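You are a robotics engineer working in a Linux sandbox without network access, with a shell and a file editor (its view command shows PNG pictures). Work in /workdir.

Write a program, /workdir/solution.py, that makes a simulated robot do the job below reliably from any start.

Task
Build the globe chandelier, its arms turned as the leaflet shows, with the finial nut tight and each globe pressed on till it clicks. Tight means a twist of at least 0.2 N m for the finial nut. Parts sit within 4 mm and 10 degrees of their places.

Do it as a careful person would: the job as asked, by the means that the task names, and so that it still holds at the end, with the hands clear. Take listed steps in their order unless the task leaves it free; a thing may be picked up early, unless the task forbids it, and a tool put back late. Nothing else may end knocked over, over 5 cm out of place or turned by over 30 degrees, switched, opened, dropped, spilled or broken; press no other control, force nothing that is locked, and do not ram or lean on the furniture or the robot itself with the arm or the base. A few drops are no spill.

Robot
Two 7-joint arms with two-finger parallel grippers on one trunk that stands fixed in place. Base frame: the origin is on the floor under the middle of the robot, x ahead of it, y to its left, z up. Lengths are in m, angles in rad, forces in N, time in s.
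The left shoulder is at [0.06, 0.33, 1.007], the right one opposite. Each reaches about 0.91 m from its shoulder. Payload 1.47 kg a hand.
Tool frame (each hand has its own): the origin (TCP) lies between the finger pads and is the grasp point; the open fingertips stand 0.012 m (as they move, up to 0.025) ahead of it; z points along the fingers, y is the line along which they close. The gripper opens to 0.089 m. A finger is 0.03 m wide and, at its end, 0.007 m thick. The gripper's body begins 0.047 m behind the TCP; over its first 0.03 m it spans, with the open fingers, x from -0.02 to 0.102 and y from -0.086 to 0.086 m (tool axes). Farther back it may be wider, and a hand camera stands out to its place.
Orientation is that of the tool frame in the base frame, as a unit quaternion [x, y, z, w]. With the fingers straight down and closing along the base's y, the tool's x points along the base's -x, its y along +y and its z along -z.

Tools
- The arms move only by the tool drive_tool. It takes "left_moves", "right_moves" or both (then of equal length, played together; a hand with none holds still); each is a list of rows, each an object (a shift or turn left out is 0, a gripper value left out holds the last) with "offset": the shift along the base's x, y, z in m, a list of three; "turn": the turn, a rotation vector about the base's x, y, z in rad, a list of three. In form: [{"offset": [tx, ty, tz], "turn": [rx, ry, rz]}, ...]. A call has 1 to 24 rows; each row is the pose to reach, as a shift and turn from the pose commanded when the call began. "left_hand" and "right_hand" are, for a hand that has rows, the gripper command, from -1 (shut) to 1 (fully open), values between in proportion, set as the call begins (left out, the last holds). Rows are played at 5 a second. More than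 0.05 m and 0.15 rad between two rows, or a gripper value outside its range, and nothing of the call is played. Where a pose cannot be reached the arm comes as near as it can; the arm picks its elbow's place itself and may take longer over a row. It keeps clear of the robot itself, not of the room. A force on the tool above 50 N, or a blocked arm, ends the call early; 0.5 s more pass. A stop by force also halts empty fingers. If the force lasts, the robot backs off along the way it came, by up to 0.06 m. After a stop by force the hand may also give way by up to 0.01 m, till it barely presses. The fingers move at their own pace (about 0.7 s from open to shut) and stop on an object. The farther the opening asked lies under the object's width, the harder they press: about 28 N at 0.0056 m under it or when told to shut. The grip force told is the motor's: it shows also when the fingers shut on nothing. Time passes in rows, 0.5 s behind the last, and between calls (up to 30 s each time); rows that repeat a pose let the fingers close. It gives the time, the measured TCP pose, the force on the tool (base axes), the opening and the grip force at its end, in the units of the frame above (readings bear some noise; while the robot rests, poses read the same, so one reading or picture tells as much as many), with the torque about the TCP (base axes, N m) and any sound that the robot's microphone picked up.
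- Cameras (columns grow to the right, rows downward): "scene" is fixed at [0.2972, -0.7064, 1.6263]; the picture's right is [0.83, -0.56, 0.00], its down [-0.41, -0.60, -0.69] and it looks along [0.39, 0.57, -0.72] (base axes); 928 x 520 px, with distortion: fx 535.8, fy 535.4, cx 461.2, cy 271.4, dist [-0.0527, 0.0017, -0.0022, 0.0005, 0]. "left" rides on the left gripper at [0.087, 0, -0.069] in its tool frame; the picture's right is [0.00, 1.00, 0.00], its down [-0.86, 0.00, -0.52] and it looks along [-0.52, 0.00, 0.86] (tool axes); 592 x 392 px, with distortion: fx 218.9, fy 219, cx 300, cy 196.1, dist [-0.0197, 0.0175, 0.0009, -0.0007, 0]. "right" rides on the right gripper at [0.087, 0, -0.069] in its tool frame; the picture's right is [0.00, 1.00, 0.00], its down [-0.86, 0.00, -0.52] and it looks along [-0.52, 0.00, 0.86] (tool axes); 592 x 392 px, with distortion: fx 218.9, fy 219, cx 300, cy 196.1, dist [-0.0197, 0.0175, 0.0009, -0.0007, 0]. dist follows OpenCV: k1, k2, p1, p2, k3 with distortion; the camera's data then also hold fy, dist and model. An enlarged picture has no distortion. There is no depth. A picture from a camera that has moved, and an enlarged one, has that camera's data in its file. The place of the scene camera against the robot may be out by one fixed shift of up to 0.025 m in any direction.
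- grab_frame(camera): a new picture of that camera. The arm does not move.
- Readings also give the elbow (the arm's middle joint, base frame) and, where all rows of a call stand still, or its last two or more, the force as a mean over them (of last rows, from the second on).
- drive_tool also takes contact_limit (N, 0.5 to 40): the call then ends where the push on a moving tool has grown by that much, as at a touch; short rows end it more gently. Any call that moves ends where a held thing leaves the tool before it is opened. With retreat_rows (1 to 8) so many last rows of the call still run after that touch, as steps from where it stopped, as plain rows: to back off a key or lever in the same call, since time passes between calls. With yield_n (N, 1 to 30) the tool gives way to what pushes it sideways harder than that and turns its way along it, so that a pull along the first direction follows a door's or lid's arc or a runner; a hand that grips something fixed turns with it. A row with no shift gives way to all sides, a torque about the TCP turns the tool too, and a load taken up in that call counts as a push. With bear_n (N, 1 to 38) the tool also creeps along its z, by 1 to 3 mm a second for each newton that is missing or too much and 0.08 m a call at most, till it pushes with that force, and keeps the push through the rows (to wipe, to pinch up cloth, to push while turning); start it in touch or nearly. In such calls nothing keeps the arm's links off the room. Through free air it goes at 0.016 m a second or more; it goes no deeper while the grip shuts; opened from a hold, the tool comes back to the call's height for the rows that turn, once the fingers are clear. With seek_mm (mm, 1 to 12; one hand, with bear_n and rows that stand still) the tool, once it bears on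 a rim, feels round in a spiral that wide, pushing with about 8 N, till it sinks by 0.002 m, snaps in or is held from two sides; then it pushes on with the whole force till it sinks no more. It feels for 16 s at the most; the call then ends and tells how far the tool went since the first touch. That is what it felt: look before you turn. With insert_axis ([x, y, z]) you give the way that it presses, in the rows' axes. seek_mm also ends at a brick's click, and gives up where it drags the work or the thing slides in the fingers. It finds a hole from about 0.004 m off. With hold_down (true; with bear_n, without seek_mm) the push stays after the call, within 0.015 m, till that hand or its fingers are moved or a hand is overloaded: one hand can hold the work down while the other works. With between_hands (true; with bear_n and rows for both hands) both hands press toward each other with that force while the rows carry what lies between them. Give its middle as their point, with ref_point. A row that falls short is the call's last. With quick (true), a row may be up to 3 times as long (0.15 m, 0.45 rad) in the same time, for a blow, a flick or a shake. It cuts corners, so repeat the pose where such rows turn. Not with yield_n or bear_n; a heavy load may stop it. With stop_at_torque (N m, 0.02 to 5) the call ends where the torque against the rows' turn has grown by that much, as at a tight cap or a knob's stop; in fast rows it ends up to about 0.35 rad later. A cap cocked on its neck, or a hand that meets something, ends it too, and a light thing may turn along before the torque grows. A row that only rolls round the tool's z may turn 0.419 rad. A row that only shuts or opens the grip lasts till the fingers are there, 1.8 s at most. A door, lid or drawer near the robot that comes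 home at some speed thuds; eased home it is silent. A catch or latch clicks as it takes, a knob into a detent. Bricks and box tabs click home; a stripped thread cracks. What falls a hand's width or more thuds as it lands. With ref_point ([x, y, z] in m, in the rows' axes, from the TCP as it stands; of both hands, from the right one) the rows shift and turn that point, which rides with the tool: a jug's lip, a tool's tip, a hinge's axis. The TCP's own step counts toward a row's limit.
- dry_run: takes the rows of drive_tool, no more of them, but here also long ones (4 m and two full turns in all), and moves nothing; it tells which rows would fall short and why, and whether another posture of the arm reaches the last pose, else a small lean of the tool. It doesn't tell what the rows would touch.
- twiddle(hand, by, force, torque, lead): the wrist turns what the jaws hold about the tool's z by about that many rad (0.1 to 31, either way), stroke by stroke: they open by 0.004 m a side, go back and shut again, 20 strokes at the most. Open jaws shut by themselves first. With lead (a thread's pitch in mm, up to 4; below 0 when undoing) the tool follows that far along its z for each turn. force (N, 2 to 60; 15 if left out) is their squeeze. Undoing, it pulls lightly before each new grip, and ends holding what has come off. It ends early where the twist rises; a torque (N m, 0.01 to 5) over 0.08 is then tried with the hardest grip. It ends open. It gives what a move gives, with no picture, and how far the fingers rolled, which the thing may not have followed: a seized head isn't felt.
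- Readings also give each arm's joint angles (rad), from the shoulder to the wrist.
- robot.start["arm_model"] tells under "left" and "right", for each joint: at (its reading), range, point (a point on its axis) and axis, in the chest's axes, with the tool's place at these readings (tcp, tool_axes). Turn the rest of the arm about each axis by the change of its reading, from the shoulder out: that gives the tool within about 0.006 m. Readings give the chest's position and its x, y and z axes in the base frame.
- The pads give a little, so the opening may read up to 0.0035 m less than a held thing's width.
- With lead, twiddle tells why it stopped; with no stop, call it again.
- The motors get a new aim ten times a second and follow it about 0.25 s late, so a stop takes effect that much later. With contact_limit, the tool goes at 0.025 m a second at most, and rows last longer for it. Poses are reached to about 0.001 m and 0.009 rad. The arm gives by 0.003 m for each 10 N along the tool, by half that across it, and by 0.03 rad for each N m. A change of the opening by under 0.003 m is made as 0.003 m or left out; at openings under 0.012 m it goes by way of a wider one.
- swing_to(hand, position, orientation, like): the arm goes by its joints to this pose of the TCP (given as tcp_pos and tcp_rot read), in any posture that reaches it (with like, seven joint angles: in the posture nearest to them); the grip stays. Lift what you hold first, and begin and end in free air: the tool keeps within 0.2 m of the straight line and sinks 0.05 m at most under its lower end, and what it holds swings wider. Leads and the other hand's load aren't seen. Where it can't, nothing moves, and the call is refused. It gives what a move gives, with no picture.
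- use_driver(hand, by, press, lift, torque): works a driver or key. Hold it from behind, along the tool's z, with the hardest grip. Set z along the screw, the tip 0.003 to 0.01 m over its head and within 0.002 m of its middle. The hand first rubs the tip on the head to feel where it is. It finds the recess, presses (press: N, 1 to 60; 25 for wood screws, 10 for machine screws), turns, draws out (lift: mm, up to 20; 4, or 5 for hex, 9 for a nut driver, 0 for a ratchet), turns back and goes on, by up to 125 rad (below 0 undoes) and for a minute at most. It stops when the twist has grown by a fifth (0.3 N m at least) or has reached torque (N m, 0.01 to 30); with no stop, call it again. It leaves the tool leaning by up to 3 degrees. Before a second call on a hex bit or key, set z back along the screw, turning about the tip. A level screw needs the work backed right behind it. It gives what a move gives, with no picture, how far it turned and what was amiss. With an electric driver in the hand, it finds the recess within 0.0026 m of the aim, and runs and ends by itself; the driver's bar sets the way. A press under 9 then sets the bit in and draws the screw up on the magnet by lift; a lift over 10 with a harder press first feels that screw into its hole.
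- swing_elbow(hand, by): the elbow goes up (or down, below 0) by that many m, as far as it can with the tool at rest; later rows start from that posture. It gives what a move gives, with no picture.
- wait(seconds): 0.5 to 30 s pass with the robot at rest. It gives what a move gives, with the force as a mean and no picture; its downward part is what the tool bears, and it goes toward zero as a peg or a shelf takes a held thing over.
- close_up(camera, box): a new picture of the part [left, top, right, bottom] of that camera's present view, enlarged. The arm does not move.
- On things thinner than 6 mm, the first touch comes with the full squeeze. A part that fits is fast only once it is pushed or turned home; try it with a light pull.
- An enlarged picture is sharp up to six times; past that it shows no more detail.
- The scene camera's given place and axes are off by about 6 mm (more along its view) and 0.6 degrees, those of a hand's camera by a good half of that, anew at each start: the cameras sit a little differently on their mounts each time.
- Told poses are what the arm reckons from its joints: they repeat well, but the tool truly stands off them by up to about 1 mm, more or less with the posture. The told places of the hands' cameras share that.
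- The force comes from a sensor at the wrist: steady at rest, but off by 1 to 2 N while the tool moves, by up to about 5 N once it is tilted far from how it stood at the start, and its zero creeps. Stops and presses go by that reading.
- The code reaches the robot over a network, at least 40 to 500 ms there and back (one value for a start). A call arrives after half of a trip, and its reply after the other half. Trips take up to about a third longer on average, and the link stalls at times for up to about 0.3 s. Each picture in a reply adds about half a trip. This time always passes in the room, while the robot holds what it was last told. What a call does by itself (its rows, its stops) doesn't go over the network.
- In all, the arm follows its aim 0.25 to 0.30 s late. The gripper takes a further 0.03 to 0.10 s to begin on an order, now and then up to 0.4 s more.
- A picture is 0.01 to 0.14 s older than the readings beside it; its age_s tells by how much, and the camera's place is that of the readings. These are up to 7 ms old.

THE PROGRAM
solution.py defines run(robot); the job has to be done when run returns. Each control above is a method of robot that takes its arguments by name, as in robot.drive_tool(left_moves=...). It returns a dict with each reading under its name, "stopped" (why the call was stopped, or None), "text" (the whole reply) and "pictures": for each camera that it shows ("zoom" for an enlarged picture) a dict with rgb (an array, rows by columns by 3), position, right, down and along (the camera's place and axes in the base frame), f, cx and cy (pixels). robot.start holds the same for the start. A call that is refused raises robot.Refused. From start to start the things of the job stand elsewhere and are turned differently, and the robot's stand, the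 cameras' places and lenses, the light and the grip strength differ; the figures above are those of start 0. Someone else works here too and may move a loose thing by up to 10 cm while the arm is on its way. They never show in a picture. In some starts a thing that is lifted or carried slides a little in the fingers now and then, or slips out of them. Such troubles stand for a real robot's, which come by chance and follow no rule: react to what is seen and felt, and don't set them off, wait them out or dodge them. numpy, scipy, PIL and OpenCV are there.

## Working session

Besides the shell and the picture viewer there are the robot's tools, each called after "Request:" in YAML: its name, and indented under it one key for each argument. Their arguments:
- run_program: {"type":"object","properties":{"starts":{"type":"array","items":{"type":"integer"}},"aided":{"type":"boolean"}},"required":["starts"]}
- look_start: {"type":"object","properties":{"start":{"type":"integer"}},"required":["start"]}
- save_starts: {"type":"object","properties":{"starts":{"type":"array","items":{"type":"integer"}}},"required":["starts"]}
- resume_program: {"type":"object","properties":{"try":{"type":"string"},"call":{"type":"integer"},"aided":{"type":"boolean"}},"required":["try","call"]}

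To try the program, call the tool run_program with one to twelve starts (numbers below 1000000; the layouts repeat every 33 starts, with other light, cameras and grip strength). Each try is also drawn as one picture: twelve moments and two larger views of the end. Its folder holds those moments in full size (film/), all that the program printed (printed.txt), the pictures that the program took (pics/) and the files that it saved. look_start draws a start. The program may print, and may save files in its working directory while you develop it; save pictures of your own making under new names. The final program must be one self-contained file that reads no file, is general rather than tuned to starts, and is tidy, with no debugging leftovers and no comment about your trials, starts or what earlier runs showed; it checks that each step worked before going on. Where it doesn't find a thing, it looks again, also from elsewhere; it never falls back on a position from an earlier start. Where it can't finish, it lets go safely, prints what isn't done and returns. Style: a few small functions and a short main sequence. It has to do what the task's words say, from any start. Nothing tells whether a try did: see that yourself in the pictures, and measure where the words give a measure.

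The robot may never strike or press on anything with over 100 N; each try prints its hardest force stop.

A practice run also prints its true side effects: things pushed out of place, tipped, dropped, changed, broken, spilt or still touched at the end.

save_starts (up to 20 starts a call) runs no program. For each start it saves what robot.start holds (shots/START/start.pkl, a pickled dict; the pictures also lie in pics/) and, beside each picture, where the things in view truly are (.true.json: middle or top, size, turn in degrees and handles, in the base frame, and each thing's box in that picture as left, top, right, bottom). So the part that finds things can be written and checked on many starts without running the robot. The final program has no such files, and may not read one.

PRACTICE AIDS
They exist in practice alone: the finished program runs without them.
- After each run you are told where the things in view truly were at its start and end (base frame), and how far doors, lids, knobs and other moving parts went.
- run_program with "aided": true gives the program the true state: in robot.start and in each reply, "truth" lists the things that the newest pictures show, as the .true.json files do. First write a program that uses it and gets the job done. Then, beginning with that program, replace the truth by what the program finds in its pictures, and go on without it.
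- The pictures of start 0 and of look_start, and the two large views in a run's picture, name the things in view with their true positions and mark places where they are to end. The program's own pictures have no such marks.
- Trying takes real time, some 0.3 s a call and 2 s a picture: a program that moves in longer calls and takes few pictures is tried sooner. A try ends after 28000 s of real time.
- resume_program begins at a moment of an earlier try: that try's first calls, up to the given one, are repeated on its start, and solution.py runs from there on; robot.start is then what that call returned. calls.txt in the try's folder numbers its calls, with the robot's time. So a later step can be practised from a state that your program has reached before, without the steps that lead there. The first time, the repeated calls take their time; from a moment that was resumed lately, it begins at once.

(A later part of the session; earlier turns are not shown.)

```bash
cd /workdir; cat src/d_steps.py
```

```text
# ---------------------------------------------------------------- the chandelier

SPOT = pose((0.57, -0.05, TABLE), 100 * DEG * UP)     # where both hands reach it; x along the long arm


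class Chandelier:
    """The stem's pose and the parts that are on it, each with its pose on the stem."""

    def __init__(self):
        self.place, self.parts = None, []
        self.clicked = set()        # numbers of the globes that have clicked home

    def globes(self):
        return [self.place @ seat for part, seat in self.parts if part is GLOBE]

    def model(self, whole=False):
        """The stem with all that is on it, or only with the hubs, sleeves and nut."""
        stacked = STACK[:len(self.parts)]
        top = max([0.06] + [seat[2, 3] + part.height for part, seat in stacked])
        added = [moved(piece, seat) for part, seat in (self.parts if whole else stacked)
                 for piece in (hub_shape() if part.reach and not whole else part.shape)]
        return replace(STEM, shape=stem_shape(top * 1000) + added, play=(0, 12 * DEG))

    def pieces(self):
        return [] if self.place is None else [moved(piece, self.place) for piece in self.model(whole=True).shape]

    def undone(self):
        missing = [f"putting on the {part.name}" for part, _ in (STACK + GLOBES)[len(self.parts):]]
        return missing + [f"pressing on globe {k + 1}" for k in range(len(GLOBES)) if k not in self.clicked]

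    def stands_at(self, place):
        self.place = pose((*place[:2, 3], TABLE), bearing(place[:3, 0]) * UP)

    def sight(self, hand, part, seat):
        """Measure where a part's seat is, as this hand sees it from here."""
        if part is GLOBE:
            socket = raised(self.place @ seat, -SOCKET.height)
            return raised(hand.measure(SOCKET, socket, (0.015, 0.015), (0.01, 0.01, 0.001)), SOCKET.height)
        stem = hand.measure(self.model(), self.place, (0.008, 0.008), (0.003, 0.003, 0.0007, 0, 0, 1.5 * DEG))
        self.stands_at(stem)
        return stem @ seat


# ---------------------------------------------------------------- finding and picking up

def lookouts(hand, part):
    """Tool poses from which to look over the table, the most promising first."""
    stands = [(0.6, 0.33, 20), (0.6, 0.04, 0), (0.6, 0.5, 45), (0.62, 0.33, 110), (0.55, 0.3, 180)]
    return [tool_pose((x, y * hand.sign, 1.03), yaw * DEG * hand.sign) for x, y, yaw in stands[part is STEM:]]


def leeway(part, slack):
    """The span and the spread for fitting a part that stands within `slack` of a guess."""
    height, yaw = part.play
    return (slack, slack, height, 0, 0, yaw), (slack, slack, height + 0.0015, 0, 0, 3 * yaw)


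def locate(hand, part, guess, slack):
    return hand.measure(part, guess, *leeway(part, slack))


def sightings(hand, part, chandelier):
    """Look about for a loose part.  Yields match, pose, roll and overview for each thing that may be it."""
    rolls = (0, 90, -90, 180) if part.reach else (0,)
    for lookout in lookouts(hand, part):
        hand.travel(lookout)
        view = hand.overview(chandelier.pieces())
        guesses = spot(view, part)
        if part is GLOBE:       # first those that the finished arms would overhang
            guesses.sort(key=lambda guess: norm((guess - chandelier.place)[:2, 3]))
        for guess in guesses:
            places, matches = zip(*hand.fits([lying(part, roll) for roll in rolls], guess, *leeway(part, 0.018)))
            best = np.argmax(matches)
            yield matches[best], places[best], rolls[best], view


def find(hand, part, chandelier):
    """A loose part's pose, its roll (see `lying`) and a map of the room round it."""
    found, best = None, LIKELY
    hand.release()
    for match, place, roll, view in sightings(hand, part, chandelier):
        if match > best:
            found, best = (place, roll, room_plan(view, lying(part, roll), place)), match
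        if best > SURE:
            break
    if found is None:
        raise Trouble(f"the {part.name} is nowhere to be seen")
    return found


def grip_pose(part, place, lean=0.0):
    """The tool pose that holds a part; the camera lies on the side of the part's -x."""
    x, z = part.grip
    return backed(place @ tool_pose((x, 0, z - 0.012 + 0.011 * abs(np.sin(lean))), 0, lean), 0.012)


def turned_for_room(part, place, yaws, room, chandelier):
    """The pose of a round part, turned to the first of the yaws that leaves the gripper most room."""
    faces = part.opening / 2 + np.array([0.004, 0.014])
    fingers = block((-0.015, 0, 0.015), (*-faces, *faces), (0,))
    obstacles = np.vstack(chandelier.pieces())

    def freedom(option):
        return (np.minimum(room_at(room, moved(fingers, option)), 0.02).mean()
                + min(clearance(grip_pose(part, option), obstacles), 0.01))

    return max((pose(place[:3, 3], yaw * UP) for yaw in yaws), key=freedom)


def way_out(part, place, chandelier):
    """The level shift that takes a part out from under the chandelier."""
    above = KDTree(np.vstack(chandelier.pieces())[:, :2])
    away = heading(bearing((place - chandelier.place)[:3, 3]))
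    points = moved(np.vstack(part.shape), place)
    for distance in np.arange(0, 0.06, 0.005):
        if above.query((points + distance * away)[:, :2])[0].min() > 0.012:
            return distance * away
    return np.zeros(3)


def take(hand, part, place, chandelier, lean=0.0):
    """Come down on a part, shut the fingers on it and lift it clear."""
    hand.release(part.opening)
    hand.travel(pose(0.02 * place[:3, 0]) @ backed(grip_pose(part, place, lean), 0.08))
    place = locate(hand, part, place, 0.008)
    grasp = grip_pose(part, place, lean)
    hand.grip(2 * part.radius + 0.011)      # narrow, to get past whatever lies beside it
    hand.go(backed(grasp, 0.05))
    if not hand.move(grasp, contact_limit=5):
        hand.grip(0)
        hand.load, hand.hold = part, inv(hand.place) @ place
        hand.source = pose(way_out(part, place, chandelier) * bool(part.reach)) @ hand.place
    for height in (0.006, 0.08):
        if hand.holds():
            hand.move(raised(hand.source, height), step=0.015)
    if not hand.holds():
        hand.release(part.opening)
        hand.go(backed(grasp, 0.08))
        raise Trouble(f"the {part.name} is not in the fingers")


def set_down(hand, tool, height=TRAVEL):
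    """Carry the held part at this height to a tool pose at which it stands on the table, and let go."""
    hand.travel(raised(tool, 0.03), height)
    hand.move(raised(tool, -0.003), step=0.003, contact_limit=3)
    hand.release(hand.load.opening)
    hand.go(backed(hand.place, 0.08))


def way_to_room(hand, place, points, room, chandelier):
    """The shift from a place to one within reach where the points that go with it have room."""
    spots = PLAN[..., None, :] + (points - place[:3, 3]) * (1, 1, 0)
    clear = np.minimum(room_at(room, spots).min(-1), 0.055)
    cramped = np.maximum(0.32 - norm(spots - chandelier.place[:3, 3], axis=-1).min(-1), 0) * (len(points) > 1)
    cost = norm(PLAN - place[:3, 3], axis=-1) - 20 * clear + 3 * cramped + 10 * (hand.distance(PLAN) > 0.67)
    return PLAN.reshape(-1, 3)[cost.argmin()] - place[:3, 3]


def fetch(hand, part, place, roll, room, chandelier):
    """Bring a part to a free place within reach of an upright grip.

    An arm that has fallen over is set down leaning, so that it tips back by a quarter turn.
    """
    if part.reach:
        part, place = lying(part, -roll), place @ pose(rotation=np.pi * UP)
        points = moved(block(np.linspace(-1, 1, 15) * part.reach, (0,), (0,)), place)
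    else:
        yaws = bearing(hand.shoulder - place[:3, 3]) + np.array([0, -20, 20, -40, 40]) * DEG
        place, points = turned_for_room(part, place, yaws, room, chandelier), place[None, :3, 3]
    take(hand, part, place, chandelier, -30 * DEG)
    middle = hand.hold @ pose(part.height / 2 * UP)
    tool = hand.source @ middle @ pose(rotation=(np.sign(roll) * 45 * DEG, 0, 0)) @ inv(middle)
    if roll:        # the gripper's body then comes close to the table
        points = np.vstack([points, moved([(0, 0, -0.08), (0, 0, -0.16)], tool)])
    set_down(hand, pose(way_to_room(hand, place, points, room, chandelier)) @ tool, hand.place[2, 3])


def ways_to_grip(part, place, room, chandelier):
    """Poses that the part may be taken to have for a grip, as it looks the same in each; the best first."""
    if part.reach:
        ends = (place, place @ pose(rotation=np.pi * UP))
        return [end for end in ends if clearance(grip_pose(part, end), np.vstack(chandelier.pieces())) > 0]
    yaws = (90, 60, 30) if part is GLOBE else (-90, -75, -60, -45, -30, 90, 75, 60, 45, 30)
    return [turned_for_room(part, place, np.array(yaws) * DEG, room, chandelier)]


def pick_up(hand, part, chandelier):
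    """Find a part and take it upright, fetching it first if it lies far out or has fallen over."""
    for _ in range(4):
        place, roll, room = find(hand, part, chandelier)
        for option in ways_to_grip(part, place, room, chandelier):
            if not roll and hand.distance(grip_pose(part, option)[:3, 3]) < 0.7:
                return take(hand, part, option, chandelier)
        fetch(hand, part, place, roll, room, chandelier)
    raise Trouble(f"the {part.name} is out of reach")


# ---------------------------------------------------------------- the stem

def drag(hand, goal, unloaded):
    """Slide what the hand grips over the table while bearing 9 N of its weight."""
    lift = 0.0
    while unloaded - hand.force[2] < 9 and lift < 0.015:
        hand.nudge(0.0015)
        lift += 0.0015
    hand.move(raised(goal, hand.place[2, 3] - goal[2, 3]), step=0.008)
    hand.nudge(-lift)


def bring_stem(hand, chandelier):
    """Slide the stem, which is too heavy to lift, to where both hands reach all of it."""
    stem = find(hand, STEM, chandelier)[0]
    stem = pose(stem[:3, 3], (wrap(bearing(stem[:3, 0]) - 85 * DEG, 60 * DEG) + 85 * DEG) * UP)
    by_flats = tool_pose(0.11 * UP, -90 * DEG, 50 * DEG)
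    hand.release(STEM.opening)
    hand.travel(backed(stem @ by_flats, 0.1))
    grasp = hand.measure(STEM, stem, (0.008, 0.008, 0.008), (0.008, 0.008, 0.004, 0, 0, 15 * DEG)) @ by_flats
    hand.go(backed(grasp, 0.06))
    unloaded = hand.force[2]
    if not hand.move(grasp, contact_limit=6):
        hand.grip(0)
    if abs(hand.gap - 0.0145) < 0.003:
        drag(hand, SPOT @ by_flats, unloaded)
    hand.release(STEM.opening)
    hand.go(backed(hand.place, 0.08))
    stem = locate(hand, chandelier.model(), SPOT, 0.018)
    if norm((stem - SPOT)[:2, 3]) > 0.018:
        raise Trouble("the stem has not come all the way")
    chandelier.stands_at(stem)


def all_round(hand, stem):
    """Four tool poses above the stem that differ by a roll of the wrist alone."""
    outward = bearing(stem[:3, 3] - hand.shoulder)
    position = stem[:3, 3] + (TRAVEL - TABLE) * UP - 0.04 * heading(outward)
    return [tool_pose(position, outward + twist * DEG * hand.sign) for twist in (45, 135, 225, 315)]


def survey(hand, chandelier):
    """Find the chandelier anew, as it may have been moved."""
    hand.release()
    for lookout in all_round(hand, chandelier.place) + lookouts(hand, STEM):
        hand.travel(raised(lookout, 0.015))
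        guesses = [pose(guess[:3, 3] - chandelier.place[:3, 3]) for guess in spot(hand.overview([]), STEM)]
        for shift in [pose()] + guesses:
            with suppress(Trouble):
                return chandelier.stands_at(locate(hand, chandelier.model(True), shift @ chandelier.place, 0.025))
    raise Trouble("the stem is nowhere to be seen")


def calibrate(hand, chandelier):
    """Find how the camera sits on the hand by rolling the wrist above the bare stem."""
    stem, views, shifts = chandelier.place, [], []
    hand.release()
    for lookout in all_round(hand, stem):
        hand.travel(lookout)
        pair = hand.close_ups(STEM, stem, 0.01)
        shifts.append(fit(pair, STEM.shape, stem, (0.018, 0.018), (0.012, 0.012))[0][:3, 3] - stem[:3, 3])
        views += pair
    stem = pose(np.mean(shifts, 0)) @ stem      # the camera's errors cancel over the four rolls
    spread = (0.005, 0.005, 0, 0.003, 0.003, 0.1, *hand.doubt)
    x = search(views, STEM.shape, stem, (0, 0, 0, 0, 0, 0, 0.01, 0.01))
    x, _ = refine(views, STEM.shape[:1], stem, x, spread, (10, 6, 3))
    x, matches = refine(views, STEM.shape, stem, x, spread, (8, 5, 3, 2, 1.5, 1.5))
    if np.percentile(matches, 30) < SURE:
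        raise Trouble("the stem is not where it stood")
    hand.fix, hand.doubt = hand.fix + x[6:], np.zeros(6)
    chandelier.stands_at(stem @ pose(x[:3], x[3:6]))
    hand.park()


# ---------------------------------------------------------------- mounting the parts

def check_hold(hand):
    """Measure how the part sits in the fingers, where it may have slid and, if it is an arm, sagged."""
    part, swivel = hand.load, 0 if hand.load is GLOBE else DEG
    span = (0.005, 0, 0.006, 0, 2 * DEG) if part.reach else (0.005, 0.002, 0.006)
    spread = (0.003, 0.0007, 0.003, 0.5 * swivel, 3 * swivel, 0.5 * DEG if part.reach else 0)
    pivot, best, best_match = pose((part.grip[0], 0, 0.006)), None, MATCH
    views = hand.close_ups(part, hand.place @ hand.hold, 0.012)
    for sag in (0, 3, -3, 6, 9) if part.reach else (0,):
        guess = hand.place @ hand.hold @ pivot @ pose(rotation=(0, sag * DEG, 0)) @ inv(pivot)
        place, match = fit(views, part.shape, guess, span, spread)
        if match > best_match:
            best, best_match = place, match
    if best is None or not hand.holds():
        raise Trouble(f"the {part.name} does not sit right in the fingers")
    hand.hold = inv(hand.place) @ best


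def look_past_load(hand, hover):
    """Carry the part near its hovering pose, to where it doesn't hide what lies under that."""
    tool = hover @ inv(hand.hold)
    yaw = attitude(tool)[1]
    sides = (0.045, -0.045) if hand.load.reach else (0,)
    spots = [hover[:3, 3] + 0.03 * heading(yaw) + side * heading(yaw + np.pi / 2) for side in sides]
    hand.travel(tool_pose((*min(spots, key=hand.distance)[:2], tool[2, 3] + 0.012), yaw))


def ease(hand, hover, push):
    """Set the held part level again, as it may have sagged, and give way to a sideways push on it."""
    with suppress(Trouble):
        check_hold(hand)
    foot = (hand.aim @ hand.hold)[:3, 3] + np.clip(push * 0.0005, -0.001, 0.001) * (1, 1, 0)
    hand.move(pose(foot - hover[:3, 3]) @ hover @ inv(hand.hold))


def lower(hand, hover, depth):
    """Lower the held part from its hovering pose onto its peg, easing it where it catches."""
    part, sunk, stalls = hand.load, 0.0, 0
    hand.go(hover @ inv(hand.hold))
    unloaded = hand.force
    while sunk < depth - 0.002 and stalls < (4 if sunk < depth - 0.008 else 1) and hand.holds():
        if stalls:
            ease(hand, hover, hand.force - unloaded)
        before = (hover - hand.place @ hand.hold)[2, 3]
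        hand.move(raised(hand.aim, before - depth), step=0.004, contact_limit=6)
        sunk = (hover - hand.place @ hand.hold)[2, 3]
        stalls = stalls + 1 if sunk < before + 0.0015 else 0
    # A part that resists a light pull is on its peg, and a harder pull would lift the chandelier.
    if sunk < part.entry and not hand.move(raised(hand.aim, sunk), step=0.002, contact_limit=5):
        raise Trouble(f"the {part.name} did not go on")


def start_thread(hand):
    """Turn the nut back and then on under a light push, and try with a light pull whether it has caught."""
    middle = (hand.place @ hand.hold - hand.place)[:3, 3]
    angles = np.append(np.arange(0.3, 1, 0.3), np.arange(0.6, -3.1, -0.3))
    hand.drive([{"turn": [0, 0, angle]} for angle in angles], ref_point=list(middle), bear_n=3)
    height = hand.place[2, 3]
    hand.nudge(0.006)
    if hand.place[2, 3] - height > 0.002 or not hand.holds():
        raise Trouble("the finial nut has not caught its thread")
    hand.nudge(-0.004)


def tighten(hand):
    """Screw the nut down till the twist rises well over 0.2 N m; less is asked as long as the fingers slip."""
    axis = hand.place[:2, 3]
    for torque in (0.33, 0.33, 0.33, 0.29, 0.26, 0.24, 0.24, 0.24):
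        stopped = hand.order("twiddle", hand=hand.side, by=31, force=15, torque=torque, lead=1.25)
        if stopped and "torque" in stopped:
            return
        if hand.gap < 2 * NUT.radius - 0.004:
            break
        hand.move(tool_pose((*axis, hand.place[2, 3]), attitude(hand.place)[1]))
    raise Trouble("the finial nut does not get tight")


def put_on(hand, chandelier, part, seat):
    """Bring the held part down on its seat and let go."""
    rise = 0.022 if part is GLOBE else 0.195 - seat[2, 3]       # 5 mm above the peg or the stem's tip
    hand.clicked = False
    look_past_load(hand, raised(chandelier.place @ seat, rise))
    hover = raised(chandelier.sight(hand, part, seat), rise)
    check_hold(hand)
    lower(hand, hover, min(rise + 0.002, part.stroke))
    if part is NUT:
        start_thread(hand)
        tighten(hand)
    hand.release(part.opening)


def seen_on_seat(hand, chandelier, part, seat):
    """Look, from two sides if need be, whether the part is on its seat; if so, note that."""
    place, yaw = chandelier.place @ seat, 4 * DEG if part.reach else 0
    slack = 0.014 if part is GLOBE else 0.002
    span, spread = (slack, 0 if yaw else slack, 0.006, 0, 0, yaw), (slack, slack, 0.005, 0, 0, yaw)
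    for roll in (0, 40 * DEG):
        with suppress(Trouble):
            hand.travel(hand.aloft(raised(grip_pose(part, place), 0.07) @ pose(rotation=-roll * hand.sign * UP)))
            found = hand.measure(part, place, span, spread)
            if abs(found[2, 3] - place[2, 3]) < (0.008 if part is GLOBE else 0.0035):
                chandelier.parts.append((part, inv(chandelier.place) @ raised(found, place[2, 3] - found[2, 3])))
                return True
    return False


def mount(hand, chandelier, part, seat):
    """Put a part on the chandelier; one that is lost on the way is looked for again."""
    if part is GLOBE and abs(wrap(hand.twist(grip_pose(part, chandelier.place @ seat)))) < 25 * DEG:
        seat = seat @ pose(rotation=45 * DEG * hand.sign * UP)      # keeps the wrist off its stop
    if not hand.holds():
        pick_up(hand, part, chandelier)
    try:
        put_on(hand, chandelier, part, seat)
    except Trouble:
        if hand.holds() or part is NUT or norm((hand.place - chandelier.place @ seat)[:2, 3]) > 0.15:
            raise
        hand.release(part.opening)      # it left the fingers, maybe onto its peg
    if not seen_on_seat(hand, chandelier, part, seat):
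        survey(hand, chandelier)
        if not seen_on_seat(hand, chandelier, part, seat):
            raise Trouble(f"the {part.name} is not on its seat")
    if part is GLOBE and hand.clicked:
        chandelier.clicked.add(len(chandelier.globes()) - 1)
    hand.park()


# ---------------------------------------------------------------- pressing the globes on

def touch_globe(hand, globe):
    """Rest the shut fingertips on top of a globe."""
    on_top = tool_pose((GLOBE.height + 0.025) * UP, 0)
    hand.release(0)
    hand.travel(raised(globe @ on_top, 0.02))
    tool = hand.measure(GLOBE, globe, (0.016, 0.016, 0.006), (0.014, 0.014, 0.005)) @ on_top
    hand.go(raised(tool, 0.01))
    if not hand.move(raised(tool, -0.008), step=0.002, contact_limit=3):
        raise Trouble("there is no globe under the fingers")


def press_globe(hand, chandelier, number):
    """Push on the globe under the fingertips till it clicks, then ease off to a light push."""
    rest, height, pushed = hand.force[2], hand.place[2, 3], 0.0
    hand.clicked = number in chandelier.clicked
    for _ in range(25):
        if hand.clicked or hand.force[2] - rest > 38 or height - hand.place[2, 3] > 0.006:
            break
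        stopped = hand.nudge(-0.002)
        pushed = 0.0 if stopped else pushed + 0.002
    hand.nudge(pushed - 0.006)
    if not hand.clicked:
        raise Trouble(f"globe {number + 1} does not click")
    chandelier.clicked.add(number)


def press_pair(right, chandelier, left):
    """Press on the long arm's globes; each hand holds its end down, or the chandelier would tip."""
    try:
        for hand, globe in zip((left, right), chandelier.globes()):
            touch_globe(hand, globe)
        left.nudge(-0.004)
        press_globe(right, chandelier, 1)
        press_globe(left, chandelier, 0)
    finally:
        for hand in (left, right):
            hand.nudge(0.02)
        left.park()


def press_single(hand, chandelier, number):
    if number not in chandelier.clicked:
        touch_globe(hand, chandelier.globes()[number])
        press_globe(hand, chandelier, number)
        hand.nudge(0.015)


# ---------------------------------------------------------------- the job

def stand_clear(hand, keep_load=False):
    """Put back what the hand holds, unless it is to keep it, and park it."""
    if hand.holds() and not keep_load:
        set_down(hand, hand.source)
    elif hand.load and not hand.holds():
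        hand.release(hand.load.opening)
    hand.park()


def persist(step, hand, chandelier, *arguments):
    """Try a step several times; after every second failure, put the part back and look at things afresh."""
    for attempt in range(7):
        try:
            return step(hand, chandelier, *arguments)
        except Trouble as trouble:
            print(f"Trying again: {trouble}.")
            with suppress(Trouble):
                stand_clear(hand, keep_load=attempt % 2 == 0)
                if attempt % 2 and chandelier.place is not None:
                    survey(hand, chandelier)
    return step(hand, chandelier, *arguments)


def run(robot):
    left, right, chandelier = Hand(robot, "left"), Hand(robot, "right"), Chandelier()
    try:
        for hand in (right, left):
            hand.park()
        persist(bring_stem, left, chandelier)
        for hand in (left, right):
            persist(calibrate, hand, chandelier)
        for part, seat in STACK + GLOBES:
            persist(mount, left if part.reach else right, chandelier, part, seat)
        persist(press_pair, right, chandelier, left)
        for number in range(2, len(GLOBES)):
            persist(press_single, right, chandelier, number)
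        print("The chandelier is built.")
    except Trouble as trouble:
        print(f"Stopped: {trouble}. Not done: {', '.join(chandelier.undone())}.")
    for hand in (left, right):
        with suppress(Trouble):
            stand_clear(hand)
```

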